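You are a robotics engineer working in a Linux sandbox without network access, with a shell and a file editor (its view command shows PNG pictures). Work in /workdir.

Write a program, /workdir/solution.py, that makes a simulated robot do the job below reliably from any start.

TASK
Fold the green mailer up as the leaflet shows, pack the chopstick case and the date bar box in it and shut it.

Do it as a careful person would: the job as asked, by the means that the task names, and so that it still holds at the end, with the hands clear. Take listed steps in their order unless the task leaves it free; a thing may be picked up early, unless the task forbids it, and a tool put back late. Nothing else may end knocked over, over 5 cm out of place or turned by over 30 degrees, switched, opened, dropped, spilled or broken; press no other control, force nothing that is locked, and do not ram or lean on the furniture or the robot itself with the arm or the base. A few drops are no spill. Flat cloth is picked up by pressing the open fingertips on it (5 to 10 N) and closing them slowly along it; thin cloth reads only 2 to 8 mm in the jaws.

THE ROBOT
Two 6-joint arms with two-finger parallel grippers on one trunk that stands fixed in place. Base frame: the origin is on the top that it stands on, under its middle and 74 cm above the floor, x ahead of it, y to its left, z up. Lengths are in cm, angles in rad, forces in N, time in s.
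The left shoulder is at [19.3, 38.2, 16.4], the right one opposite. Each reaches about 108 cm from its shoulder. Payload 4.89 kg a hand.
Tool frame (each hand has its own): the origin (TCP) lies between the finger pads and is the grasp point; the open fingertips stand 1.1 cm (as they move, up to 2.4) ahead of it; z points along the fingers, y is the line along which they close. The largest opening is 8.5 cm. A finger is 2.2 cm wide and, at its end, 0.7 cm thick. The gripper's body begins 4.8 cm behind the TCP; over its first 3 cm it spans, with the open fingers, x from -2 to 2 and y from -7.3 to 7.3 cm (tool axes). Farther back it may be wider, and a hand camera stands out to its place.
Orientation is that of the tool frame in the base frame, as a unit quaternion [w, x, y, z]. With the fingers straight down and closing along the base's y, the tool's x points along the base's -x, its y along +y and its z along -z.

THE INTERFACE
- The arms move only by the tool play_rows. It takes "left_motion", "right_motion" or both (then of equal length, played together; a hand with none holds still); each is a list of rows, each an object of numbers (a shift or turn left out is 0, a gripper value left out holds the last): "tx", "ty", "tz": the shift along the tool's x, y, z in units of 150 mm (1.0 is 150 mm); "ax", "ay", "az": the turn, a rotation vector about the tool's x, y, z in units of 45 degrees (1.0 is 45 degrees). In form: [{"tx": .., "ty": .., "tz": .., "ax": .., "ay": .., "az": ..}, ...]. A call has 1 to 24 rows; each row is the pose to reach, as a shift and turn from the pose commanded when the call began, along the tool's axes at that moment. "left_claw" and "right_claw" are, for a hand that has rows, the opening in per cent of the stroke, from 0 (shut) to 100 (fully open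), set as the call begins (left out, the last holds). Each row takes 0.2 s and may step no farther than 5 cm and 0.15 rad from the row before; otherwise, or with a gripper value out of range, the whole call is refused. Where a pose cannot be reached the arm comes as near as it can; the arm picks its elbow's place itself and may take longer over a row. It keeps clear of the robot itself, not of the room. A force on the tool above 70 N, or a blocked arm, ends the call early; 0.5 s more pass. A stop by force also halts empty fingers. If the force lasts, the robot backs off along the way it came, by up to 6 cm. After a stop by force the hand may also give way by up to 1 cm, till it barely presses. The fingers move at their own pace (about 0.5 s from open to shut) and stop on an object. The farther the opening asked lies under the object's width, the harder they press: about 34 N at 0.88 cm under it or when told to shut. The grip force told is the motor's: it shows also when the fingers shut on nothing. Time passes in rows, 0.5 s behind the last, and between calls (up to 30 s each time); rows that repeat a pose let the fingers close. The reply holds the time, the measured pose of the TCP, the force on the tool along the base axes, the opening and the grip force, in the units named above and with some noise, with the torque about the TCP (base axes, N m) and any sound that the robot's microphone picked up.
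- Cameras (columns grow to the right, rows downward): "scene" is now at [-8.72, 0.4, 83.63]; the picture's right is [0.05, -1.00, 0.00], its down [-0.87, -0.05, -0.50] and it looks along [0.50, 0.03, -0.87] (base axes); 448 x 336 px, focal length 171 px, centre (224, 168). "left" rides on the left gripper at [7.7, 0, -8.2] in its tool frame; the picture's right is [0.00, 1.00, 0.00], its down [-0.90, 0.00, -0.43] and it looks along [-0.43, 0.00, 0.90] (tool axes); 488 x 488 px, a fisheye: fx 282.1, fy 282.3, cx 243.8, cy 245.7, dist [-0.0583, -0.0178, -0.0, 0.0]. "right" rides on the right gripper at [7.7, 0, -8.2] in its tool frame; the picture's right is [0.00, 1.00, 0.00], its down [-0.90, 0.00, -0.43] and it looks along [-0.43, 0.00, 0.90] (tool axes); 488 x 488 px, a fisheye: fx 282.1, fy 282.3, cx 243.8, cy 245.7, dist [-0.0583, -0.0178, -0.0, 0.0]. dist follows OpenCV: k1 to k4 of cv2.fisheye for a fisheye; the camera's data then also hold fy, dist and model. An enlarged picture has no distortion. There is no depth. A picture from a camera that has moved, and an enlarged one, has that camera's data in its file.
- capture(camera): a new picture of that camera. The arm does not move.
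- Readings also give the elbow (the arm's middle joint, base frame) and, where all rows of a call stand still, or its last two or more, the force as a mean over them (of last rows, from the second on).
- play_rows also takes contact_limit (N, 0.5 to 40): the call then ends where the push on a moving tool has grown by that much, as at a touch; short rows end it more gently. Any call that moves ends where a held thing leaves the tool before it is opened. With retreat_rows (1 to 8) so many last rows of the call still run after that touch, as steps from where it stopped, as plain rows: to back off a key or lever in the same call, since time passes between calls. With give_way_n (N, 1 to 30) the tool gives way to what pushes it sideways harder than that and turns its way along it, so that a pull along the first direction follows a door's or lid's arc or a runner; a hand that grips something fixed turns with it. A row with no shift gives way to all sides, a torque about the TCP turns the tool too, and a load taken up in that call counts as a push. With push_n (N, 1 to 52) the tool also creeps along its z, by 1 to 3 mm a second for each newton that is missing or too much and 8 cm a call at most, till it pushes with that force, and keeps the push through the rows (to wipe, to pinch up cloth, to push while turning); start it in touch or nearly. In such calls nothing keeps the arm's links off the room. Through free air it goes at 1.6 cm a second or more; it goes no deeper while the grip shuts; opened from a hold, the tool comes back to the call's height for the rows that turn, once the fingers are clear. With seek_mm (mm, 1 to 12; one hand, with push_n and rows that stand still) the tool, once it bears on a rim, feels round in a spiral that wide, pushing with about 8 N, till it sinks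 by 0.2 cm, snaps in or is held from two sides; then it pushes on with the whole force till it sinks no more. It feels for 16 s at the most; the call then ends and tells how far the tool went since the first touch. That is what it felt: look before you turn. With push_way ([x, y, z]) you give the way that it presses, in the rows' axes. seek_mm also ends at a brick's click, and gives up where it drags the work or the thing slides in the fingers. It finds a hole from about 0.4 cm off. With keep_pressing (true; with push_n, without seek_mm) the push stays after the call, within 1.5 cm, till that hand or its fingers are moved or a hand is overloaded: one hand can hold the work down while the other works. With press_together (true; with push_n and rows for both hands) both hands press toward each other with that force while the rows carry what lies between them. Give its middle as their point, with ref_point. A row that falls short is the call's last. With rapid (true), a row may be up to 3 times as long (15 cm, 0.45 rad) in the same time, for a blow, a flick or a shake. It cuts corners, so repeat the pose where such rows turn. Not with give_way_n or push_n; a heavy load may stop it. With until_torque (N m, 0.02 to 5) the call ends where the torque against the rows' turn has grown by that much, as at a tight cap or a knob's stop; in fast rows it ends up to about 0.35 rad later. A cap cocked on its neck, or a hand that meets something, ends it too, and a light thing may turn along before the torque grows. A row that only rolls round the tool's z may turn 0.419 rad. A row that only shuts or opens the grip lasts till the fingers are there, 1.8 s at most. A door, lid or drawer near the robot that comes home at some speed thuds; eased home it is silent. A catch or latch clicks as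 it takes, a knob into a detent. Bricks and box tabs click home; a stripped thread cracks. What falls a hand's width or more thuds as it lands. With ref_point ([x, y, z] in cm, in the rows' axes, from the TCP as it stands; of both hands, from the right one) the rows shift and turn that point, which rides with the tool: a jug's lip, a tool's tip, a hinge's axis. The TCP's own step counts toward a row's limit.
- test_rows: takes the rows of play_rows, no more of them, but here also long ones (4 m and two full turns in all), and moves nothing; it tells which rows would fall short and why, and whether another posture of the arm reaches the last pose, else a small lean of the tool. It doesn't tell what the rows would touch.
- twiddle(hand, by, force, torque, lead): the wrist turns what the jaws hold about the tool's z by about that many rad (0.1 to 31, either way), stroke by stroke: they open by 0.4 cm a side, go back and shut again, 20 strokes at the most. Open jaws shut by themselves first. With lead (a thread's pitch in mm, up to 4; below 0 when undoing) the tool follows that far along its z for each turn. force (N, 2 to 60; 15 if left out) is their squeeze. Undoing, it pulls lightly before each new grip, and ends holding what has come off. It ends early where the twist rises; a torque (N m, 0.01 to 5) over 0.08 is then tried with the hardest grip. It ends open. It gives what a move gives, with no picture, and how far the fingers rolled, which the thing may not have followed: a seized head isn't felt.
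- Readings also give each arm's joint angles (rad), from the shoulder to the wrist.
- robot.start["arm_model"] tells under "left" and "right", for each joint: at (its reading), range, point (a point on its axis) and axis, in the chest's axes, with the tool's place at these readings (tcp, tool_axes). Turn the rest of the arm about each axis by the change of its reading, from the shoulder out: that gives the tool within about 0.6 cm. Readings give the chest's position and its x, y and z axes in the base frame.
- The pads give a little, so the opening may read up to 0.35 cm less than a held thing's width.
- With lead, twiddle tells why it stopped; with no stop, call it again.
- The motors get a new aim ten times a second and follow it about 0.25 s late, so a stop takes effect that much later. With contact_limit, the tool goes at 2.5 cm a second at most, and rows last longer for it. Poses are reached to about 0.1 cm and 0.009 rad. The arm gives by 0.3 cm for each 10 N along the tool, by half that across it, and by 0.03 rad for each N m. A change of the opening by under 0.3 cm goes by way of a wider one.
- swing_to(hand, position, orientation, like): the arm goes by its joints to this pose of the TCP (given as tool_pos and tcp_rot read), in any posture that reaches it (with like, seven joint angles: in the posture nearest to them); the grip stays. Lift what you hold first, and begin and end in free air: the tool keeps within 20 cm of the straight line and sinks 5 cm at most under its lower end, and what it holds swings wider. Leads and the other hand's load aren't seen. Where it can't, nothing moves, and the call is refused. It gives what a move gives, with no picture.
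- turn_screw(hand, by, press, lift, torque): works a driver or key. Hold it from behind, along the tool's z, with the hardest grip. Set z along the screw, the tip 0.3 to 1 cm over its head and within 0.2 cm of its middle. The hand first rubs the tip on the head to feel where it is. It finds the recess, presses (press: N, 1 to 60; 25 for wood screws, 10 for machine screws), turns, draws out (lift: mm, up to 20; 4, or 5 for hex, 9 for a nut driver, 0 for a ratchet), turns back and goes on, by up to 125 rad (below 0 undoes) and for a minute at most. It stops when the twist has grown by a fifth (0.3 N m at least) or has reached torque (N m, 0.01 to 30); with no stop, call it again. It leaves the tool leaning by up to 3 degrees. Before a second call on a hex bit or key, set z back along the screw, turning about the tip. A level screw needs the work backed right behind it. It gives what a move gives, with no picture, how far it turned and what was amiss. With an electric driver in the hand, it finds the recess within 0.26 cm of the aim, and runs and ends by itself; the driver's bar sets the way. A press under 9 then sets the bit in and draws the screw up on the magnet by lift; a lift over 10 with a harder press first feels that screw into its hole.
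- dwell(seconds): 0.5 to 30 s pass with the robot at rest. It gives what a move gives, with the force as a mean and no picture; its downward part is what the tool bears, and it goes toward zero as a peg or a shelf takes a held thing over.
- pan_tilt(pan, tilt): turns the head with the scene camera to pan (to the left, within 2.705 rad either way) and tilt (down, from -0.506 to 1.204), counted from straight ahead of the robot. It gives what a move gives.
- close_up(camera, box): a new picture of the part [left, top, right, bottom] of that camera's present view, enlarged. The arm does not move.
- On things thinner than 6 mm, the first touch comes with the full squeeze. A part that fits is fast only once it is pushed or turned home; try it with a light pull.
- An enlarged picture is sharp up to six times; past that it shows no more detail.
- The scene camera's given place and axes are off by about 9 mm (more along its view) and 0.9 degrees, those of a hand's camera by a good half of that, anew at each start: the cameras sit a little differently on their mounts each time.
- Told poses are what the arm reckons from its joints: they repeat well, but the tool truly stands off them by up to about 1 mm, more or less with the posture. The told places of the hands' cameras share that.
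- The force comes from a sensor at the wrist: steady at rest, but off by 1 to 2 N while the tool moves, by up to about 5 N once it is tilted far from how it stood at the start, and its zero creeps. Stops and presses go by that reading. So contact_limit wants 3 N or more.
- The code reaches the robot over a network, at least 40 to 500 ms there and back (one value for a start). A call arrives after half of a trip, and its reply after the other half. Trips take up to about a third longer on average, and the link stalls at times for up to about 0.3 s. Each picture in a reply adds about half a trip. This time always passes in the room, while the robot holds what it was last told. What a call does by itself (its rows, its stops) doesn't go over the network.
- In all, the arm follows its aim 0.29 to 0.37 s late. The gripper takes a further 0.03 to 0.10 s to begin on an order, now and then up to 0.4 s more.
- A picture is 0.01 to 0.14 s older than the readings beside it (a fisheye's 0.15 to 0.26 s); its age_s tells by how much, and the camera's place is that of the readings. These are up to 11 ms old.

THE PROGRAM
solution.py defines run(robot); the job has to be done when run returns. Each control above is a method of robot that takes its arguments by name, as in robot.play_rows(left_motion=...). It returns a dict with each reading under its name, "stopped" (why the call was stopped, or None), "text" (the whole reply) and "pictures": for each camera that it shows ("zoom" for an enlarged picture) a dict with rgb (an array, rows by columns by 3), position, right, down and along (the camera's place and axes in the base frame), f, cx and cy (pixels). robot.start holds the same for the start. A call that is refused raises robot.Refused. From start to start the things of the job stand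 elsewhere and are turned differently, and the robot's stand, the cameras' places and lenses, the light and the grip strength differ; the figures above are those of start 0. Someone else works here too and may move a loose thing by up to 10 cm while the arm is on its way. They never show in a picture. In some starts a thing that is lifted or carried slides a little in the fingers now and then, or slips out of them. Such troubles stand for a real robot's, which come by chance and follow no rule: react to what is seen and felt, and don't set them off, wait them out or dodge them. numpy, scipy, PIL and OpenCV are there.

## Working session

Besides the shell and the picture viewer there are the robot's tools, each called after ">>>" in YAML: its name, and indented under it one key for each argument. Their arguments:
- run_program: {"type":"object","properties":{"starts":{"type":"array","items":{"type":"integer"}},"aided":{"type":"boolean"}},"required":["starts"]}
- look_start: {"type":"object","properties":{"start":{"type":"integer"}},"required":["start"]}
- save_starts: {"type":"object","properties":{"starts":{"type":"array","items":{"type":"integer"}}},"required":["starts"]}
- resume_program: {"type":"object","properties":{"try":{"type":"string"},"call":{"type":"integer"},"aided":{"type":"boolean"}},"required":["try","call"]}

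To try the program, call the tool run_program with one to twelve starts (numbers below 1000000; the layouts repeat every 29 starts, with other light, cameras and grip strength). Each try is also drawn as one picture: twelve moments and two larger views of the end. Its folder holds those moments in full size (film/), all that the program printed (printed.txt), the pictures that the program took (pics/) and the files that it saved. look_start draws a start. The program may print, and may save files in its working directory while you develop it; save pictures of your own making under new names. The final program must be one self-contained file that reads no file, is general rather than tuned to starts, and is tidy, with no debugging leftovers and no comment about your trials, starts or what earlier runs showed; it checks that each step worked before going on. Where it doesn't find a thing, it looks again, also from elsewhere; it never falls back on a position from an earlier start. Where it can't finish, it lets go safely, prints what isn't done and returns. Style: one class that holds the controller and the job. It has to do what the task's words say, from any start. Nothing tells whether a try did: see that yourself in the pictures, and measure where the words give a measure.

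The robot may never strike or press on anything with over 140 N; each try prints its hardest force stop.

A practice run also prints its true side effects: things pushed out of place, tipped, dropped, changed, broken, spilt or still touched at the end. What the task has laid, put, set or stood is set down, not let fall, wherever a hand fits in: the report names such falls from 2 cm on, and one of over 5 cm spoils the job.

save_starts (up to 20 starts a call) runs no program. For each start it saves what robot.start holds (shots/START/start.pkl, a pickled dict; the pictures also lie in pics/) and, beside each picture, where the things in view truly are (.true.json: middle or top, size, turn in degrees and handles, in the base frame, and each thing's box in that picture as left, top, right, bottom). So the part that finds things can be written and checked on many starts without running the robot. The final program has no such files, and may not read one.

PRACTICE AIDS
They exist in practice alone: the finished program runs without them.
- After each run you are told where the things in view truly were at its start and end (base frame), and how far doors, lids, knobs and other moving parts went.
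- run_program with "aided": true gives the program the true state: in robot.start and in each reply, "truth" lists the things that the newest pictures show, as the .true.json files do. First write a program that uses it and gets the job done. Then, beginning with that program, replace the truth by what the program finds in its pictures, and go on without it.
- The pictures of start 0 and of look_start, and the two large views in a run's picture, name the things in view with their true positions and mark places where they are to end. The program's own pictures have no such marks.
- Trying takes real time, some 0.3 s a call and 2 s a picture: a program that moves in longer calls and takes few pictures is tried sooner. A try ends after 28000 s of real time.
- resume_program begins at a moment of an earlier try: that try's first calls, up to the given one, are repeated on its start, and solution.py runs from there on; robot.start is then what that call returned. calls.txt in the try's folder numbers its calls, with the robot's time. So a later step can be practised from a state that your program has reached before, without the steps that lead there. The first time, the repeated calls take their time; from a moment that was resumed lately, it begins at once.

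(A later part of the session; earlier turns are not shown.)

```bash
cd /workdir; cat dev/b_arms.py
```

```text
class Job:
    def __init__(self, robot):
        self.robot = robot
        self.reply = robot.start
        self.model = robot.start["arm_model"]
        self.chest = np.array(robot.start["chest position"], float)
        self.aim = {hand: self.pose(hand) for hand in HANDS}
        self.heard = ""
        self.mounts = {(camera, k): 0.0 for camera in ("scene", *HANDS) for k in range(6)}
        self.head = robot.start["pictures"]["scene"]
        self.mailer = make_mailer()
        self.folds = self.mailer.state
        self.bar = make_item("the date bar box", "yellow", 10.5, 4.6, 2.0)
        self.case = make_item("the chopstick case", "red", 14.0, 3.4, 1.9)
        self.table_front = None

    @staticmethod
    def must(done, what):
        if not done:
            raise Trouble(what)

    # ---- the arms

    def pose(self, hand):
        w, x, y, z = self.reply[hand + "_tcp_rot"]
        return np.array(self.reply[hand + "_tool_pos"], float), Rotation.from_quat([x, y, z, w]).as_matrix()

    def opening(self, hand):
        return self.reply[hand + "_gripper_width"]

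    def foot(self, hand):
        return np.array([*(self.chest + self.model[hand]["point"][0])[:2], 0.0])

    def forward(self, hand, joints):
        """The TCP's pose, and each joint's point and axis, at these joint angles."""
        arm = self.model[hand]
        R, t, points, ways = np.eye(3), self.chest, [], []
        for angle, at, point, axis in zip(joints, arm["at"], np.array(arm["point"]), np.array(arm["axis"])):
            points.append(R @ point + t)
            ways.append(R @ axis)
            turn = cv2.Rodrigues(axis * (angle - at))[0]
            R, t = R @ turn, t + R @ (point - turn @ point)
        return R @ arm["tcp"] + t, R @ np.array(arm["tool_axes"]).T, np.array(points), np.array(ways)

    def follow(self, hand, poses, joints=None):
        """The joint angles at each of these poses in turn."""
        joints = np.array(self.reply[hand + "_joint angles"] if joints is None else joints, float)
        track = []
        for goal, turned in poses:
            for _ in range(12):
                p, R, points, ways = self.forward(hand, joints)
                miss = np.r_[goal - p, 30 * rotvec(turned @ R.T)]
                if np.linalg.norm(miss) < 0.05:
                    break
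                J = np.hstack([np.cross(ways, p - points), 30 * ways]).T
                joints = joints + np.clip(J.T @ np.linalg.solve(J @ J.T + 0.3 * np.eye(6), miss), -0.4, 0.4)
            track.append(joints)
        return track

    def route(self, hand, stops, step=4.8):
        """Poses from the hand's aim through these stops, rolling the way that the wrist's range allows."""
        path, last, joints = [], self.aim[hand], None
        for stop in stops:
            options = []
            for long_way in (False, True):
                leg = line(last, stop, step, long_way=long_way)
                options.append((leg, self.follow(hand, leg, joints)[-1]))
                if abs(options[0][1][6]) < ROLL_RANGE + 0.05:
                    break
            leg, joints = min(options, key=lambda option: abs(option[1][6]))
            path, last = path + leg, stop
        return path

    def over(self, hand, stops, height):
        """Poses that go up to a height, round the arm's own foot, down to the first stop and on through the rest."""
        ends = [(np.r_[p[:2], max(p[2], height)], R) for p, R in (self.aim[hand], stops[0])]
        rise = line(self.aim[hand], ends[0])
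        across, foot = self.route(hand, ends)[len(rise):], self.foot(hand)
        radii = [np.linalg.norm((p - foot)[:2]) for p, _ in ends]
        for k, (p, R) in enumerate(across):
            out = (p - foot) * [1, 1, 0]
            least = min(np.interp(k + 1, [0, len(across)], radii), CLEAR_OF_FOOT)
            across[k] = p + unit(out) * max(least - np.linalg.norm(out), 0), R
        path = (rise if ends[0][0][2] > self.aim[hand][0][2] else []) + across
        for stop in stops:
            if np.linalg.norm(stop[0] - path[-1][0]) > 1e-6 or not np.allclose(stop[1], path[-1][1]):
                path += line(path[-1], stop)
        return path

    def rows(self, hand, poses):
        p0, R0 = self.aim[hand]
        keys = ("tx", "ty", "tz", "ax", "ay", "az")
        return [dict(zip(keys, map(float, np.r_[R0.T @ (p - p0) / 15, rotvec(R0.T @ R) / (np.pi / 4)]))) for p, R in poses]

    def take_reply(self, reply):
        self.reply = reply
        self.heard += str(reply.get("heard", ""))

    def play(self, paths, width=None, **options):
        """Play paths (hand: poses) together. False if a stop or the arm's reach ended them."""
        todo = {}
        for hand, path in paths.items():
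            todo[hand] = [row for a, b in zip([self.aim[hand], *path], path) for row in line(a, b, 4.95, 0.148)]
        count = max(map(len, todo.values()))
        todo = {hand: path + path[-1:] * (count - len(path)) for hand, path in todo.items()}
        claws = {} if width is None else {hand + "_claw": float(np.clip(100 * width / STROKE, 0, 100)) for hand in paths}
        while count:
            n = min(count, 20 if count > 24 else 24)
            while any(np.linalg.norm(rotvec(self.aim[h][1].T @ R)) > 2.9 for h in todo for _, R in todo[h][:n]):
                n -= 1
            motions = {hand + "_motion": self.rows(hand, path[:n]) for hand, path in todo.items()}
            self.take_reply(self.robot.play_rows(**motions, **claws, **options))
            stopped, meant = self.reply["stopped"], dict(self.aim)
            short = [hand for hand in todo if any(key.startswith(hand + " hand out of reach") for key in self.reply)]
            #D self.note(stopped, short)
            for hand in HANDS:
                if stopped or hand in short:
                    self.aim[hand] = self.pose(hand)
                elif hand in todo:
                    self.aim[hand] = todo[hand][n - 1]
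            if stopped and "left the tool" in stopped:
                rest = {hand: [pose] for hand, pose in meant.items()}
                for hand, path in todo.items():
                    done = np.argmin([np.linalg.norm(p - self.aim[hand][0]) for p, _ in path[:n]])
                    rest[hand] = path[min(done + 1, count - 1):]
                return self.play(rest, **options)
            if stopped or short:
                return False
            todo, count, claws = {hand: path[n:] for hand, path in todo.items()}, count - n, {}
        return True

    def go(self, hand, poses, width=None):
        self.must(self.play({hand: list(poses)}, width), "a move of the %s hand was cut short" % hand)

    def go_both(self, paths, width=None):
        self.must(self.play(paths, width), "a move of both hands was cut short")

    def grip(self, hand, width):
        self.go(hand, [self.aim[hand]] * 3, width)

    def reach(self, hand, pose, height=14.0, width=None):
        """Go to a pose by way of a height, and make up for what the arm then stands off its aim."""
        self.go(hand, self.over(hand, [pose], height), width)
        p, R = self.pose(hand)
        if np.linalg.norm(p - pose[0]) > 0.12 or np.linalg.norm(rotvec(R.T @ pose[1])) > 0.012:
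            self.aim[hand] = p, R
            self.go(hand, [pose])

    def rise(self, hand, height, width=None):
        self.go(hand, [shifted(self.aim[hand], UP * max(height - self.aim[hand][0][2], 0))], width)

    def let_go(self, hand, width=2.5, way=9.0):
        """Ease off, open the jaws and draw the fingers straight back."""
        pose = self.pose(hand)
        self.go(hand, [pose])
        self.go(hand, [shifted(pose, -pose[1][:, 2] * d) for d in (0, 0, 0.5, 1.5, 4, way)], width)

    def wait(self, seconds):
        self.take_reply(self.robot.dwell(seconds=seconds))

    def within_reach(self, hand, path):
        """Whether the arm can follow these poses, clear of itself, the mailer and the wall behind."""
        card = points_of(self.mailer)
        card = card[card[:, 2] > 1.0]
        for (p, R), joints in zip(path, self.follow(hand, path)):
            if self.forward(hand, joints)[2][3, 0] < ELBOW_BACK or abs(joints[6]) > ROLL_RANGE + 0.08:
                #D print('   model: elbow, roll', self.forward(hand, joints)[2][3], joints[6])
                return False
            for centre, radius in (((0, 0, -1), 4.5), ((0, 0, -7), 7.5), ((7, 0, -9), 4.5), ((0, 0, -15), 6), ((0, 0, -24), 8)):
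                if np.any(np.linalg.norm(card - p - R @ centre, axis=1) < radius):
                    #D print('   model: meets the mailer')
                    return False
        picks = np.unique(np.linspace(0, len(path) - 1, 24).round().astype(int))
        text = self.robot.test_rows(**{hand + "_motion": self.rows(hand, [path[k] for k in picks])})["text"]
        #D if "fall short" in text: print('   ', len(picks), text[:150])
        return "fall short" not in text

    # ---- the mailer's frame

    @property
    def frame(self):
        return spin(UP, self.folds["yaw"])

    def at(self, point):
        return np.array([self.folds["x"], self.folds["y"], 0.0]) + self.frame @ np.asarray(point, float)

    def local(self, points):
        return (points - self.at((0, 0, 0))) @ self.frame

    def tool(self, point, R, part=SHUT_TIP):
        """The TCP's pose that puts this part of the tool on a point, all in the mailer's frame."""
        R = self.frame @ R
        return self.at(point) - R @ np.asarray(part, float), R

    def push(self, hand):
        return self.frame.T @ self.reply[hand + "_contact_force"]

    def hand(self, side):
        return HANDS[int(side * sin(self.folds["yaw"]) < 0)]

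    def park(self, *sides):
        """Take hands to where they are out of the way and their cameras see the mailer."""
        for side in sides:
            self.reach(self.hand(side), self.tool((18 * side, -8, 19), axes(DOWN, side * U)))

    # ---- seeing

    def snap(self, camera):
        reply = self.robot.capture(camera=camera)
        #D self.got(reply)
        return self.as_view(reply["pictures"][camera], camera)

    @staticmethod
    def as_view(picture, camera):
        return {**picture, "position": np.array(picture["position"], float), "camera": camera}

    def zoom(self, thing, margin=7):
        """An enlarged picture of a thing from the head."""
        points = np.vstack([points_of(thing) + [margin * a, margin * b, 0] for a in (1, -1) for b in (1, -1)])
        pixels = project(self.head, points, self.mounts)
        size = np.array(self.head["rgb"].shape[1::-1])
        box = np.r_[np.clip(pixels.min(0), 0, size - 40), np.clip(pixels.max(0), 40, size)]
        reply = self.robot.close_up(camera="scene", box=[int(value) for value in box])
        #D self.got(reply)
        return self.as_view(reply["pictures"]["zoom"], "scene")

    def search(self, thing, views, xs, ys, yaws):
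        """Put a thing where it best covers its colour; how much of it the pictures show there, added up."""
        marks = {name: 0.8 * rim + 0.2 * rim.mean(0) for name, rim in thing.rims.items()}
        body = np.hstack(plates(thing, {**thing.state, **dict.fromkeys(PLACE, 0)}, marks))[1]
        body = body[::max(len(body) // 130, 1)]
        places = np.stack(np.meshgrid(xs, ys, [0.0]), -1).reshape(-1, 1, 3)
        evidence, best = [np.subtract(*shades(view, thing.colour)) for view in views], -np.inf
        for yaw in yaws:
            points = places + body @ spin(UP, yaw).T
            scores = sum(pick(image, project(view, points, self.mounts)).mean(1) for image, view in zip(evidence, views))
            if scores.max() > best:
                best = scores.max()
                thing.state.update(zip(PLACE, (*places[scores.argmax(), 0, :2], yaw)))
        return best

    def fit(self, thing, views, doubt, reaches=(12, 6, 3)):
        """Fit a thing's outline to pictures; doubt gives each free figure's spread.

        Gives the share of the visible outline that agrees, in the picture where that is least.
        """
        state = {**thing.state, **self.mounts}
        prior, spread = np.array([state[key] for key in doubt]), np.array(list(doubt.values()), float)
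        guess = np.zeros(len(doubt))

        def figures(z):
            return {**state, **dict(zip(doubt, prior + z * spread))}

        def misses(z):
            now = figures(z)
            points = np.hstack(plates(thing, now)).reshape(-1, 3)
            off = np.concatenate([((project(view, points[which], now) - spots) * normals).sum(1)
                                  for view, which, spots, normals in seen])
            return np.r_[np.sign(off) * np.sqrt(np.log1p((4 * off / reach) ** 2)), z]
        for reach in reaches:
            now, seen, counts = figures(guess), [], []
            for view in views:
                which, spots, normals = outline_marks(view, plates(thing, now), now)
                found, spots, denied = find_edges(view, thing.colour, spots, normals, reach)
                seen.append((view, which[found], spots[found], normals[found]))
                counts.append((found.sum(), denied.sum()))
            guess = least_squares(misses, guess, max_nfev=8).x
        now = figures(guess)
        for known in (thing.state, self.mounts):
            known.update({key: now[key] for key in known})
        #D self.counts = [(int(a), int(b)) for a, b in counts]
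        return min([found / (found + denied) for found, denied in counts if found + denied > 14], default=0.0)

    def measure(self, views, crease, angles):
        """Keep the angle believed of a crease unless another one explains the pictures clearly better."""
        def cover(angle):
            faces, area = plates(self.mailer, {**self.folds, crease: angle}), 0.0
            for view in views:
                mask = silhouette(view, [project(view, face, self.mounts) for face in faces])
                pixel = np.linalg.norm(self.at((0, 0, 4)) - view["position"]) / view["f"]
                area += (mask * np.subtract(*shades(view, "green"))).sum() * pixel ** 2
            return area
        believed = self.folds[crease]
        self.folds[crease] = max([believed, *angles], key=lambda angle: cover(angle) - 0.06 * abs(angle - believed))

    def look(self, *creases, hands=HANDS):
        """Find the mailer again, and the angles of these creases. Gives how far it lay from where it was believed."""
        before, believed = points_of(self.mailer), dict(self.folds)
        views = [self.zoom(self.mailer, 12), *map(self.snap, hands)]
        doubt = {"x": 1.0, "y": 1.0, "yaw": 3.0, **{name: 4.0 for name in self.mailer.panels if self.folds[name] > 5}}
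        for lost in (False, True):
            if lost:
                self.folds.update(believed)
                self.search(self.mailer, views, believed["x"] + sweep(-13, 13, 1), believed["y"] + sweep(-13, 13, 1),
                            believed["yaw"] + sweep(-48, 48, 4))
            self.fit(self.mailer, views, doubt, (12, 6))
            for crease in creases:
                self.measure(views, crease, range(0, 131, 10))
            agreed = self.fit(self.mailer, views, {**doubt, **dict.fromkeys(creases, 8.0)}, (8, 4, 3))
            if agreed > 0.7:
                break
        #D self.looked(views, believed, creases, agreed, lost)
        self.must(agreed > 0.45, "the mailer is not as it should be")
        base = len(self.mailer.rims["base"])
        return np.linalg.norm(points_of(self.mailer) - before, axis=1)[:base].max()
```

```bash
cd /workdir; cat dev/c_job.py
```

```text
    def survey(self):
        """Find the flat blank, and by it how the three cameras sit on their mounts."""
        def spread(x, y, z, camera):
            self.go_both({hand: self.over(hand, [(np.array([x, y * k, z]), axes(DOWN, camera * [1, k, 1]))], z)
                          for hand, k in zip(HANDS, (1, -1))}, 0)
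        spread(42, 36, 26, V)
        self.take_reply(self.robot.pan_tilt(pan=0.0, tilt=1.15))
        for _ in range(3):
            self.mounts, views = dict.fromkeys(self.mounts, 0.0), []
            for pose in ((26, 14, 22, U), (32, 13, 22, -U), (30, 12, 22, V)):
                spread(*pose)
                views += map(self.snap, HANDS)
            self.head = self.snap("scene")
            self.search(self.mailer, [self.head], sweep(2, 44, 2), sweep(-40, 40, 2), range(0, 360, 6))
            views.append(self.zoom(self.mailer, 4))
            self.fit(self.mailer, views[-1:], {"x": 3, "y": 3, "yaw": 6})
            doubt = {"x": 3, "y": 3, "yaw": 4, **{key: 0.8 if key[0] == "scene" else 0.4 for key in self.mounts}}
            agreed = self.fit(self.mailer, views, doubt, (28, 14, 8, 4, 3))
            #D self.looked(views, self.folds, (), agreed, False)
            if agreed > 0.75:
                self.table_front = points_of(self.mailer)[:, 0].max()
                return
        raise Trouble("the flat mailer was not found")

    def find(self, item):
        """Look for an item from where the hands are, then from over each arm's foot."""
        for lookout in (None, (40, 38, -0.5, 0), (34, 20, -0.5, 0), (38, 50, -0.5, 0.2)):
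            if lookout:
                x, y, back, out = lookout
                self.go_both({hand: self.over(hand, [(np.array([x, y * k, 24.0]), axes((back, out * k, -0.87), -U))], 24)
                              for hand, k in zip(HANDS, (1, -1))})
            views = [self.snap(camera) for camera in ("scene", *HANDS)]
            item.state["z"] = 0.0
            shown = self.search(item, views, sweep(-8, 52, 1.2), sweep(-74, 74, 1.2), range(0, 180, 12))
            agreed = self.fit(item, views, {"x": 2, "y": 2, "yaw": 10}, (8, 4, 3))
            #D self.found(item, views, 'find %.2f %.2f' % (shown, agreed))
            if shown > 0.7 and agreed > 0.6:
                return
        raise Trouble(item.name + " was not found")

    # ---- taking and laying the items

    def grasp(self, item, hand, lean, shift, bank, way):
        """The TCP's pose that takes an item by its sides, the wrist leaning toward one end and away from the foot."""
        centre = np.array([item.state["x"], item.state["y"], 0.0])
        along = spin(UP, item.state["yaw"]) @ U
        along *= np.sign(along @ way)
        across = np.cross(UP, along)
        across *= np.sign(across @ (centre - self.foot(hand)))
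        back = along * sin(lean) + cos(lean) * (UP * cos(bank) + across * sin(bank))
        point = centre + along * shift * (item.length / 2 - 3.5) + UP * (0.3 + 1.1 * sin(lean) + (item.width / 2 + 1.5) * sin(bank))
        return point + back * tip(item.width)[2], axes(-back, -along)

    def grasps(self, item, hand, steep):
        """Ways to take an item, as (lean, shift, bank, way), the best first."""
        outward = unit(np.array([item.state["x"], item.state["y"], 0.0]) - self.foot(hand))
        along = spin(UP, item.state["yaw"]) @ U
        ways = [way for way in sorted((along, -along), key=lambda way: -way @ (outward + 0.5 * U)) if way[0] > -0.6]
        styles = [(PACK_LEAN, 0, 0)] + steep * [(40, 0, 0), (40, 0.5, 10), (50, 0.5, 0), (50, 1, 10), (60, 1, 0), (60, 1, 16), (68, 1, 20)]
        return [(*style, way) for style in styles for way in ways]

    def approach(self, hand, pose):
        """Stops that lead to a grasp from farther out than the arm's own foot."""
        outward = unit((pose[0] - self.foot(hand)) * [1, 1, 0])
        room = np.clip(30 - np.linalg.norm((pose[0] - self.foot(hand))[:2]), 0, 9)
        return [shifted(pose, UP * 5 + outward * room), shifted(pose, UP * 3.4), pose]

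    def plan(self, item, steep):
        """A hand and a way to take an item that the arm can reach, or None."""
        hand = HANDS[int(item.state["y"] < 0)]
        for style in self.grasps(item, hand, steep):
            if self.within_reach(hand, self.over(hand, self.approach(hand, self.grasp(item, hand, *style)), 14)):
                #D print('  plan', item.name, hand, style)
                return hand, style
        return None

    def holds(self, hand, item):
        return abs(self.opening(hand) - item.width) < 0.45

    def take(self, item, hand, style):
        """Take an item after a last look from close by. The grasp's pose, or None if it isn't in the jaws."""
        stops = self.approach(hand, self.grasp(item, hand, *style))
        self.go(hand, self.over(hand, stops[:2], 14), item.width + 2.4)
        view = self.snap(hand)
        agreed = self.fit(item, [view], {"x": 1, "y": 1, "yaw": 6}, (30, 14, 6))
        #D self.found(item, [view], 'hover %.2f' % agreed)
        pose = self.grasp(item, hand, *style)
        if agreed > 0.6 and np.linalg.norm(pose[0] - stops[2][0]) < 2:
            self.go(hand, [shifted(pose, UP * 3.2)])
            if self.play({hand: [pose]}, contact_limit=10):
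                self.grip(hand, item.width - 0.8)
                #D self.f(hand, 'gripped')
                self.go(hand, [shifted(pose, UP * 1.5)])
                if self.holds(hand, item):
                    self.go(hand, stops[1::-1])
                    return pose
                self.go(hand, [pose])
                self.grip(hand, item.width + 2.4)
        self.go(hand, stops[1::-1])
        return None

    def set_down(self, hand, pose):
        """Lower what is held till it stands, from a pose's height or a little above it."""
        self.go(hand, [shifted(pose, UP * 1.2)])
        if not self.play({hand: [shifted(pose, UP * h) for h in (0.8, 0.4, 0.1)]}, contact_limit=5):
            self.go(hand, [shifted(self.aim[hand], UP * 0.15)])

    def move_aside(self, item, hand, style):
        """Lay an item lengthwise ahead of its arm's foot, clear of the mailer and easy to take."""
        pose = self.take(item, hand, style)
        if pose is None:
            return
        other = self.bar if item is self.case else self.case
        taken = np.vstack([points_of(self.mailer), points_of(other)])[:, :2]
        spots = [np.array([x, y * np.sign(self.foot(hand)[1]), 0.0]) for x, y in ((29, 34), (29, 40), (29, 46), (23, 26))]
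        spot = max(spots, key=lambda spot: min(np.min((abs(taken - spot[:2]) - [item.length / 2, item.width / 2]).max(1)), 4))
        along = -pose[1][:, 0]
        turn = spin(UP, -wrap(item.state["yaw"] - np.degrees(np.arctan2(along[1], along[0])), 180) - np.degrees(np.arctan2(along[1], along[0])))
        pose = spot + turn @ (pose[0] - [item.state["x"], item.state["y"], 0]), turn @ pose[1]
        self.go(hand, self.over(hand, [shifted(pose, UP * 3)], pose[0][2] + 4))
        self.set_down(hand, pose)
        self.go(hand, [self.aim[hand]] * 2 + [shifted(pose, UP * 5)], item.width + 2)
        self.reach(hand, (spot + [1, 0, 18], axes((-sin(PACK_LEAN), 0, -cos(PACK_LEAN)), -U)))

    def ready(self, item, clear_bench=False):
        """Find an item, and move it aside first if it can't be taken as packing needs. The hand and its grasp."""
        for _ in range(5):
            self.find(item)
            x, y = (points_of(item) - [BENCH[0], BENCH[1], 0])[:, :2].T
            in_the_way = clear_bench and np.any((abs(y) < 22) | (abs(y) < 30) & (x > -12))
            plan = self.plan(item, True)
            self.must(plan, item.name + " is out of reach")
            if plan[1][0] == PACK_LEAN and not in_the_way:
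                return plan
            self.move_aside(item, *plan)
        raise Trouble(item.name + " could not be taken")

    def pack(self, item, v, bank):
        """Lay an item lengthwise on the mailer's floor."""
        for _ in range(4):
            hand, style = self.ready(item)
            if self.take(item, hand, style) is not None:
                break
        else:
            raise Trouble(item.name + " could not be taken")
        side = 1 if hand == self.hand(1) else -1
        R = spin(U, -bank) @ leaning(PACK_LEAN * side, 0, -side * U)
        low = CARD + 0.25 + 1.1 * sin(PACK_LEAN) + item.width / 2 * sin(bank)

        def at(u, v, z):
            return self.tool((u * side, v, z), R, tip(item.width))
        self.reach(hand, at(20, -4, 4), 4.5)
        self.look(hands=())
        self.go(hand, [at(20, -4, 10.5), at(4, -4, 10.5), at(0, -1.8, 10), at(0, -1.6, 6), at(0, v, 3.4)])
        self.set_down(hand, at(0, v, low))
        #D self.f(hand, 'set')
        self.go(hand, [self.aim[hand]] * 3 + [at(0, v, 3.4), at(0, -1.6, 6), at(0, -2.5, 10)], item.width + 0.5)
        #D self.tell(hand)
        return side

    def shove_back(self, side, item):
        """Slide a packed item toward the back wall."""
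        hand, R = self.hand(side), leaning(PACK_LEAN * side, 0, -V)

        def at(v, z):
            return self.tool((0, v - 1.1, z), R)
        self.reach(hand, self.tool((0, -6, 10), R), 10, 0)
        self.go(hand, [at(-3.4, 8), at(-3.4, 1.2)])
        #D self.f(hand, 'before')
        self.go(hand, [at(v, 1.2) for v in np.linspace(-3.4, HALF_V - 0.8 - item.width, 6)])
        #D self.f(hand, 'shoved')
        self.go(hand, [at(0, 1.4), at(-2, 4), at(-4, 10)])
        #D self.tell(hand)

    # ---- front and back walls

    def hold_down(self, hand, u, v, camera, width, force=26.0):
        """Pin the mailer to the table with the open fingertips."""
        def at(z):
            return self.tool((u, v, CARD + z), axes(DOWN, camera), tip(width))
        self.reach(hand, at(0.6), 14, width)
        idle = self.push(hand)[2]
        self.go(hand, self.route(hand, [at(-0.04 * force)], 0.28))
        self.must(self.push(hand)[2] - idle > 0.6 * force, "nothing is under the holding fingers")

    def pry(self, hand, crease, out, length, force, height=14.0):
        """Lift a flat panel by the friction of the shut fingers on its edge."""
        R = axes(DOWN, out)
        roll = self.follow(hand, self.route(hand, [self.tool(crease + out * (length + 2), R)]))[-1][6]
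        twist = np.degrees(roll - np.clip(roll, 0.05 - ROLL_RANGE, ROLL_RANGE - 0.05))
        R, half = R @ spin(UP, twist), 1.1 * cos(twist) + 0.7 * abs(sin(twist))

        def at(r, z):
            return self.tool(crease + out * (r + half) + UP * z, R)
        self.reach(hand, at(length + 0.8, 0.5), height, 0)
        idle, r = self.push(hand) @ out, length - 0.1
        self.go(hand, [at(length + d, z) for d, z in ((0.75, 0.25), (0.6, 0.05), (0.4, -0.05), (0.15, -0.05), (-0.1, -0.05))])
        for _ in range(6):
            missing = force - (self.push(hand) @ out - idle)
            if abs(missing) < 0.15 * force:
                break
            r -= GIVE * missing
            self.go(hand, [at(r, -0.05)])
        self.must(abs(missing) < 0.3 * force, "the panel's edge was not felt")
        off = r + GIVE * (force - missing) - length
        self.folds.update(zip("xy", self.at(out * off)))
        r -= off
        self.go(hand, [at(r * cos(a), r * sin(a) - 0.03) for a in (2, 5, 9, 14, 20, 27, 35, 43, 51, 60)])
        #D self.f(hand, 'pried off %.2f twist %.0f' % (off, twist))
        self.go(hand, [at((length + 0.6) * cos(60), (length + 0.6) * sin(60)), at(length + 0.7, length * sin(60))])

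    def handle(self, slope=0.0):
        """The right hand's pinch on the upright front wall, with the base sloping up from the back crease."""
        return self.tool((-4, HALF_V * (1 - 2 * cos(slope)), 4 + 2 * HALF_V * sin(slope)), axes(DOWN, -U))

    def pinch_front(self):
        """Sweep the loosened front wall upright with one finger, and pinch it."""
        def pad(angle, gap=0.0):
            point = -4, -HALF_V - WALL * cos(angle) - 0.15 * sin(angle) - gap + 2.5, min(WALL * sin(angle) - 1.1, 4.0)
            return self.tool(point, axes(DOWN, -U), tip(5))
        self.reach("right", pad(20, 0.6), 9, 5)
        self.go("right", [pad(angle) for angle in sweep(20, 70, 8)] + [self.handle()])
        self.grip("right", 0)
        self.must_pinch("right", "the front wall")
        self.folds["front"] = 90

    def must_pinch(self, hand, what):
        self.must(0.15 < self.opening(hand) < 0.6, what + " is not in the jaws")

    def slide(self, place, hold):
        """Slide the mailer to a place; hold gives the poses of the hands that have it."""
        start = np.array([self.folds[key] for key in PLACE])
        way = np.array(place) - start
        way[2] = wrap(way[2])
        paths = []
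        for share in sweep(0, 1, 1 / max(np.hypot(*way[:2]) / 1.2, abs(way[2]) / 2.3, 1)):
            self.folds.update(zip(PLACE, start + way * share))
            paths.append(hold())
        self.go_both({hand: [poses[hand] for poses in paths] for hand in paths[0]})

    def fetch(self):
        """Lift the front wall, and draw the blank to the bench by it."""
        self.park(-1)
        for _ in range(3):
            self.hold_down("left", 3.5, 2.2, U, 6)
            if self.look(hands=("right",)) < 0.8:
                break
            self.park(1, -1)
        self.pry("right", np.array([2.5, -HALF_V, 0]), -V, WALL, 12)
        self.pinch_front()
        self.rise("left", 14)
        self.reach("left", (np.array([36, max(self.folds["y"], 0) + 22, 19]), axes(DOWN, V)))
        self.slide(BENCH, lambda: {"right": self.handle(1.5)})
        #D self.tell()

    def raise_back(self):
        """Break the back crease by tipping the base up on the pinned back wall, then fold it by the lid."""
        R = leaning(0, 25, U)
        front = R[:, 1] * np.sign(-R[1, 1])

        def behind(angle, gap=0.0):
            point = np.array([12.6, HALF_V + 16 * cos(angle) + 0.15 * sin(angle), 0.15 + 16 * sin(angle)])
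            return self.tool(point - front * (0.75 + gap), R)
        self.go("right", [self.handle()])
        self.hold_down("left", 5.5, 10.4, V, 6)
        self.go("right", [self.handle(slope) for slope in np.linspace(0, 76, 17)])
        #D self.f("right", 'base up'); self.tell()
        self.wait(3)
        self.go("right", [self.handle(slope) for slope in np.linspace(76, 30, 8)])
        self.must_pinch("right", "the front wall")
        self.rise("left", 14)
        self.slide((BENCH[0] + 8.5, *BENCH[1:]), lambda: {"right": self.handle(30)})
        self.reach("left", behind(16, 3.2), 20, 0)
        self.go("right", [self.handle(slope) for slope in np.linspace(30, 0, 8)])
        #D self.f("right", 'base 0'); self.tell()
        self.go("left", [behind(16, gap) for gap in (2, 1, 0)])
        lid = np.linspace(16, 90, 18)
        slopes = np.interp(lid, [16, 30, 45, 65, 90], [0, 10, 25, 38, 45])
        self.go_both({"left": [behind(angle) for angle in lid], "right": [self.handle(slope) for slope in slopes]})
        #D self.f("right", 'V'); self.f("left"); self.tell()
        self.wait(6)
        self.go("right", [self.handle(slope) for slope in np.linspace(45, 1.5, 8)])
        self.go("left", [behind(angle) for angle in np.linspace(90, 52, 6)])
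        out = shifted(self.aim["left"], self.frame @ U * 3)
        self.go("left", [out, (out[0] + self.frame @ (U * 3 - V), self.frame @ leaning(0, 8, U))])
        self.park(1)
        self.folds["back"] = 61
        self.slide(BENCH, lambda: {"right": self.handle(1.5)})
        self.go("right", [self.handle()])
        self.must_pinch("right", "the front wall")

    def against(self, crease, out, length, angle):
        """The shut fingers, upright, against a panel that stands at this angle."""
        if angle <= 90:
            r, z = length * cos(angle), length * sin(angle) - 1
        else:
            r, z = (length - 1) * cos(angle), 0.15 + (length - 1) * sin(angle) - 0.3 * cos(angle)
        return self.tool(crease + out * (r + 0.15 * sin(angle) + 1.1) + UP * z, axes(DOWN, out))

    def fold_front(self):
        """Fold the front wall well past upright, so that it stays up."""
        def front(angle):
            return self.against(np.array([-6, -HALF_V, 0]), -V, WALL, angle)
        self.hold_down("left", 5, 3, -V, 6)
        self.go("right", [self.aim["right"]] * 2, 5)
        self.reach("right", front(22), 11, 0)
        self.go("right", [front(angle) for angle in sweep(22, 144, 10)])
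        #D self.f("right", 'over'); self.tell()
        self.wait(8)
        self.go("right", [front(angle) for angle in sweep(144, 60, 15)])
        self.folds["front"] = 82

    # ---- ears and side walls

    def tuck_ear(self, side, end):
        """Sweep an ear (end: -1 front, +1 back) round its crease till it lies against its wall."""
        hand, turns = self.hand(side), [0, 30, 60, 90, 120, 145, 170]
        if end < 0:
            keys = [[84, 84, 84, 82, 76, 68, 64], [4.6] * 7, [0, 8, 15, 22, 25, 18, 10], [35, 33, 22, 5, -8, -18, -15]]
        else:
            keys = [[84, 84, 84, 80, 72, 62, 56], [5.2, 5, 4.8, 4.6, 4.6, 4.6, 4.6], [27, 28, 28, 25, 25, 18, 10],
                    [-20, -18, -14, -8, -10, -18, -15]]

        def finger(turn, gap=0.0):
            wall, radius, lean_u, lean_v = (np.interp(turn, turns, key) for key in keys)
            up, inward = np.array([0, end * cos(wall), sin(wall)]), np.array([0, -end * sin(wall), cos(wall)])
            back = side * U * sin(turn) - inward * cos(turn)
            point = np.array([10 * side, HALF_V * end, 0.15]) + radius * (side * U * cos(turn) + inward * sin(turn))
            point += up * max(1.4 - point[2], 0.3) / up[2]
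            R = leaning(side * lean_u, end * lean_v, side * U)
            return self.tool(point + back * (0.15 + 1.1 * abs(back @ R[:, 0]) + 0.75 * abs(back @ R[:, 1]) + gap), R)
        behind = shifted(finger(0, 3.4 if end > 0 else 2.6), UP * 0.6)
        if end > 0:
            self.reach(hand, self.tool((18.5 * side, 10.8, 2), leaning(10 * side, -20, side * U)), 12, 0)
        else:
            self.reach(hand, shifted(behind, self.frame @ V * -1.5), 12, 0)
        self.go(hand, [behind, finger(0, 1)])
        self.go(hand, [finger(turn) for turn in np.linspace(0, 160, 14)])
        #D self.f(hand, 'ear'); self.tell()
        self.wait(3)
        R = leaning(side * 12, 0, side * U)
        self.go(hand, [finger(145)] + [self.tool((u * side, v * end, z), R) for u, v, z in ((5.4, 1.8, 2), (4.4, 0.5, 2), (5.5, 0, 9))])
        self.folds["front ear" if end < 0 else "back ear", side] = 88

    def tuck_ears(self, side):
        self.hold_down(self.hand(-side), -6.5 * side, 0, -side * U, 7, 22)
        self.tuck_ear(side, 1)
        self.tuck_ear(side, -1)
        self.park(side)
        self.look("back", "front", ("back ear", side), ("front ear", side), hands=[self.hand(side)])

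    def raise_side(self, side):
        """Break the creases of a side's inner and outer wall, so that both stand up a little."""
        hand, out = self.hand(side), side * U
        self.pry(hand, 17.72 * out, out, 6.6, 9, 12)
        self.go(hand, [self.against(17.72 * out - V, out, 6.6, angle) for angle in np.linspace(18, 180, 18)])
        self.wait(3)
        self.go(hand, [self.against(17.72 * out - V, out, 6.6, angle) for angle in np.linspace(180, 70, 6)])
        self.pry(hand, HALF_U * out, out, 7.5, 7, 0)
        self.go(hand, [self.against(HALF_U * out - V, out, 7.4, angle) for angle in np.linspace(20, 89, 8)])
        #D self.f(hand, 'outer'); self.tell(hand)
        self.wait(2)
        self.go(hand, [self.tool(out * 19 + UP * 6.5, axes(DOWN, out))])
        self.folds.update({("outer", side): 46, ("top", side): 11, ("inner", side): 86})

    def nudge_front(self, side):
        """Set the front wall upright again."""
        def at(v):
            return self.tool((6 * side, v - 1.25, 4.6), axes(DOWN, -V))
        self.reach(self.hand(side), at(-10.2), 12, 0)
        self.go(self.hand(side), [at(v) for v in (-9, -8, -7.2, -6.6, -6.2, -6.2, -6.2, -6.2, -6.2, -7, -8)])
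        self.folds["front"] = 83

    def hold_back_wall(self, side):
        """Pinch a back ear, raise the back wall by it and pin the mailer down with it."""
        def ear(wall, back=0.0):
            up, inward = np.array([0, cos(wall), sin(wall)]), np.array([0, -sin(wall), cos(wall)])
            R = leaning(0, 76 - wall, -V)
            return self.tool(np.array([10 * side, HALF_V, 0.15]) + 4.0 * inward + 0.15 * up - back * R[:, 2], R)
        hand, rest = self.hand(side), self.folds["back"]
        self.reach(hand, ear(rest, 7), 14, 3)
        self.go(hand, [ear(rest, 3.5), ear(rest)])
        self.grip(hand, 0)
        self.must_pinch(hand, "the back ear")
        self.go(hand, [ear(wall) for wall in sweep(rest, 86, 4.2)] + [ear(86, -d) for d in (0.3, 0.6, 0.9)])
        #D self.f(hand, 'ear up'); self.tell()
        self.folds["back"] = 87

    def roll_side(self, side):
        """Raise a side wall, roll its inner wall over the ears and press its tabs home. The hand stays on it."""
        hand = self.hand(side)

        def straddle(u, z, lean, width, forward=16):
            """The open jaws across the wall, by the outer finger's tip."""
            R = spin(U, forward) @ leaning(side * lean, 0, -V)
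            return self.tool((side * u, 2.7, z), R, tip(width) + V * side * np.sign(R[0, 1]) * width / 2)
        self.reach(hand, straddle(17.2, 3.4, 10, STROKE), 16, STROKE)
        self.go(hand, [straddle(HALF_U + 5.7 * cos(a) + 0.15 * sin(a), 0.15 + 5.7 * sin(a), 14, STROKE) for a in (35, 45, 55, 65, 75, 83)]
                + [straddle(10.85, 6.1, 30, STROKE)])
        for width in (7.3, 6.1, 4.9):
            self.go(hand, [straddle(10.85, 6.1, 30, width)], width)
        self.go(hand, [straddle(10.75, z, lean, 4.9) for z, lean in ((6.0, 24), (5.8, 18), (5.4, 12), (4.8, 7), (4.2, 3), (3.6, 0))])
        #D self.f(hand, 'down'); self.tell(hand)
        self.heard = ""
        for width in (3.9, 2.9, 1.9, 1.0):
            self.go(hand, [straddle(10.55, 3.6, 0, width)], max(width - 1, 0))
        #D self.f(hand, 'shut'); self.tell(hand)
        self.go(hand, [straddle(10.9, z, 0, 1.8, lean) for z, lean in ((3.6, 16), (3.6, 16), (3.5, 25), (3.3, 34), (3.1, 42))], 1.8)
        self.go(hand, [straddle(10.5, 3.1, 0, 1, 42)] * 3, 0.9)
        for z in (2.5, 2.0, 1.6, 1.2, 0.8):
            self.go(hand, [straddle(10.5, z, 0, 1, 42)] * 2)
            #D self.f(hand, 'pushed')
            if self.push(hand)[2] > 40 or self.heard.count("click") > 1:
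                break
        for width in (1.4, 0, 1.4, 0, 1.4):
            if self.heard.count("click") > 1:
                break
            self.grip(hand, width)
            #D self.f(hand, 'w')
        self.go(hand, [shifted(self.aim[hand], UP * GIVE * max(self.push(hand)[2] - 18, 0))])
        #D self.f(hand, 'eased ' + self.heard); self.tell(hand)
        self.folds.update({("outer", side): 90, ("top", side): 88, ("inner", side): 92, "back": 88, "front": 85})

    # ---- the lid

    @staticmethod
    def on_lid(shut, u, along, out=0.0):
        """A point by the lid, along it from its crease and out from its inner face, and those two ways."""
        way, inward = np.array([0, -sin(shut), cos(shut)]), np.array([0, -cos(shut), -sin(shut)])
        return np.array([u, HALF_V + 0.15, WALL + 0.15]) + along * way + out * inward, way, inward

    def side_pinch(self, side, back=0.0):
        R = leaning(0, -24, -V)
        return self.tool(np.array([10 * side, -1.5, 4.2]) - back * R[:, 2], R)

    def fold_flap(self):
        """Crease the tuck flap while the other hand holds a side wall."""
        def pinch(flap, radius=1.7):
            way = self.on_lid(flap - 1.5, 0, 0)[1]
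            return self.tool(self.on_lid(-1.5, -4, LID)[0] + radius * way, axes(-way, -U))
        self.reach("left", self.side_pinch(1, 5.2), 14, 3.5)
        self.go("left", [self.side_pinch(1)])
        self.grip("left", 0)
        self.slide((np.clip(self.table_front - 4.5, 32, 35.5), *BENCH[1:]), lambda: {"left": self.side_pinch(1)})
        self.reach("right", pinch(0, 7.5), 29, 5)
        self.go("right", [pinch(0)])
        self.grip("right", 0)
        self.must_pinch("right", "the flap")
        self.go("right", [pinch(flap) for flap in np.linspace(0, 100, 18)])
        #D self.f("right", 'flap over'); self.tell()
        self.wait(2)
        self.go("right", [pinch(flap) for flap in np.linspace(100, 55, 8)])
        self.let_go("right", 3)
        self.let_go("left", 3.5)
        self.folds["flap"] = 54

    def fold_wings(self):
        """Fold both wings in, and lower the lid by them till they are between the side walls."""
        def pinch(side, turn, shut, back=0.0):
            root, way, inward = self.on_lid(shut, 9.2 * side, 7.8)
            wing = side * U * cos(turn) + inward * sin(turn)
            R = axes(-way * cos(32) - wing * sin(32), -wing)
            return self.tool(root + 2.8 * wing - back * R[:, 2], R)

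        def both(stops, width=None):
            self.go_both({self.hand(side): self.route(self.hand(side), [pinch(side, *stop) for stop in stops]) for side in (1, -1)}, width)
        rest = self.folds["back"] + self.folds["lid"] - 90
        for side in (1, -1):
            self.reach(self.hand(side), pinch(side, 0, rest, 5.5), 20, 4)
        both([(0, rest)])
        both([(0, rest)] * 3, 0)
        for hand in HANDS:
            self.must_pinch(hand, "a wing")
        both([(turn, np.interp(turn, [0, 96], [rest, 8])) for turn in np.linspace(0, 96, 17)])
        #D self.f('left', 'wings in'); self.f('right'); self.tell()
        self.slide((BENCH[0] + 0.5, *BENCH[1:]), lambda: {self.hand(side): pinch(side, 96, 8) for side in (1, -1)})
        both([(96, shut) for shut in np.linspace(8, 36, 6)] + [(94, shut) for shut in np.linspace(36, 54, 5)])
        #D self.f('left', 'lid down'); self.f('right'); self.tell()
        self.wait(3)
        both([(94, 54)] * 3, 1.8)
        both([(94, 54, back) for back in (2, 5, 9, 12)])
        self.folds.update({"lid": 36, ("wing", 1): 87, ("wing", -1): 87})

    def tuck_flap(self):
        """Lead the flap in behind the front wall and press the lid shut; the other hand backs the mailer."""
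        width = 5.0

        def astride(lid, flap, gap=0.0):
            """One fingertip on the lid and the other on the flap, with the crease between them."""
            crease, way, _ = self.on_lid(lid, 0, LID + 0.15 * sin(flap / 2) / cos(flap / 2), -0.15)
            behind = np.interp(flap, [53, 90, 113], [2, 3, 5])
            ahead = np.sqrt(width ** 2 - (behind * sin(flap)) ** 2) - behind * cos(flap)
            a, b = crease - behind * way, crease + ahead * self.on_lid(lid + flap, 0, 0)[1]
            return self.tool((a + b) / 2, axes(np.cross(U, b - a), -U), tip(width) + UP * gap)

        def backing(u, gap, z):
            return self.tool((u, HALF_V + 1.4 + gap, z), leaning(35, 0, V))
        self.reach("left", backing(0, 1.8, 5), 24, 0)
        self.go("left", [backing(0, 0, 5)])
        self.reach("right", astride(26, 50, 2), 23, width)
        self.go("right", [astride(lid, 52) for lid in np.linspace(26, 48, 7)] + [astride(48, flap) for flap in np.linspace(52, 113, 10)])
        #D self.f("right", 'flap'); self.tell()
        self.go("right", [astride(lid, 113) for lid in np.linspace(48, 71, 8)])
        #D self.f("right", 'tucked'); self.tell()
        self.go("right", [astride(np.interp(flap, [50, 113], [78, 71]), flap) for flap in np.linspace(113, -10, 16)])
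        idle = self.push("right")[2]
        for lids in ((82, 86, 89), (91,), (93,), (95,)):
            self.go("right", [astride(lid, -10) for lid in lids])
            #D self.f("right", 'press'); self.tell()
            if self.push("right")[2] - idle > 5:
                break
        self.wait(4)
        self.go("right", [astride(lid, -10) for lid in (88, 80, 70)])
        self.go("left", [backing(0, 2.5, 6), backing(6, 2.5, 14)])
        self.folds.update({"lid": 90, "flap": 89, "back": 91})

    # ---- the job

    def erect(self):
        self.fetch()
        self.raise_back()
        self.fold_front()
        self.park(-1, 1)
        self.look("back", "front")
        self.tuck_ears(-1)
        self.park(1)
        self.tuck_ears(1)
        self.raise_side(1)
        self.nudge_front(1)
        self.park(1, -1)
        self.look("back", "front", ("outer", 1), ("inner", 1))
        self.hold_back_wall(-1)
        self.roll_side(1)
        self.let_go("right")
        self.park(-1)
        self.look(("back ear", -1), ("front ear", -1), hands=["right"])
        self.raise_side(-1)
        self.roll_side(-1)
        for side in (-1, 1):
            self.let_go(self.hand(side))
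            self.park(side)
        self.look(("outer", 1), ("outer", -1), "lid")

    def fill(self):
        side = self.pack(self.bar, -0.5, 0)
        self.shove_back(side, self.bar)
        self.park(side)
        self.park(self.pack(self.case, -1.5, 5))
        self.park(1, -1)
        self.look()

    def shut(self):
        self.fold_flap()
        self.park(1, -1)
        self.look("flap", "lid")
        self.fold_wings()
        self.park(-1, 1)
        self.look("lid", "flap", ("wing", 1), ("wing", -1))
        self.tuck_flap()
        self.park(-1, 1)
        self.look("lid", "flap")

    def work(self):
        self.survey()
        for item in (self.bar, self.case):
            self.ready(item, True)
        self.park(1, -1)
        self.look()
        self.erect()
        self.fill()
        self.shut()


def run(robot):
    Job(robot).work()
```

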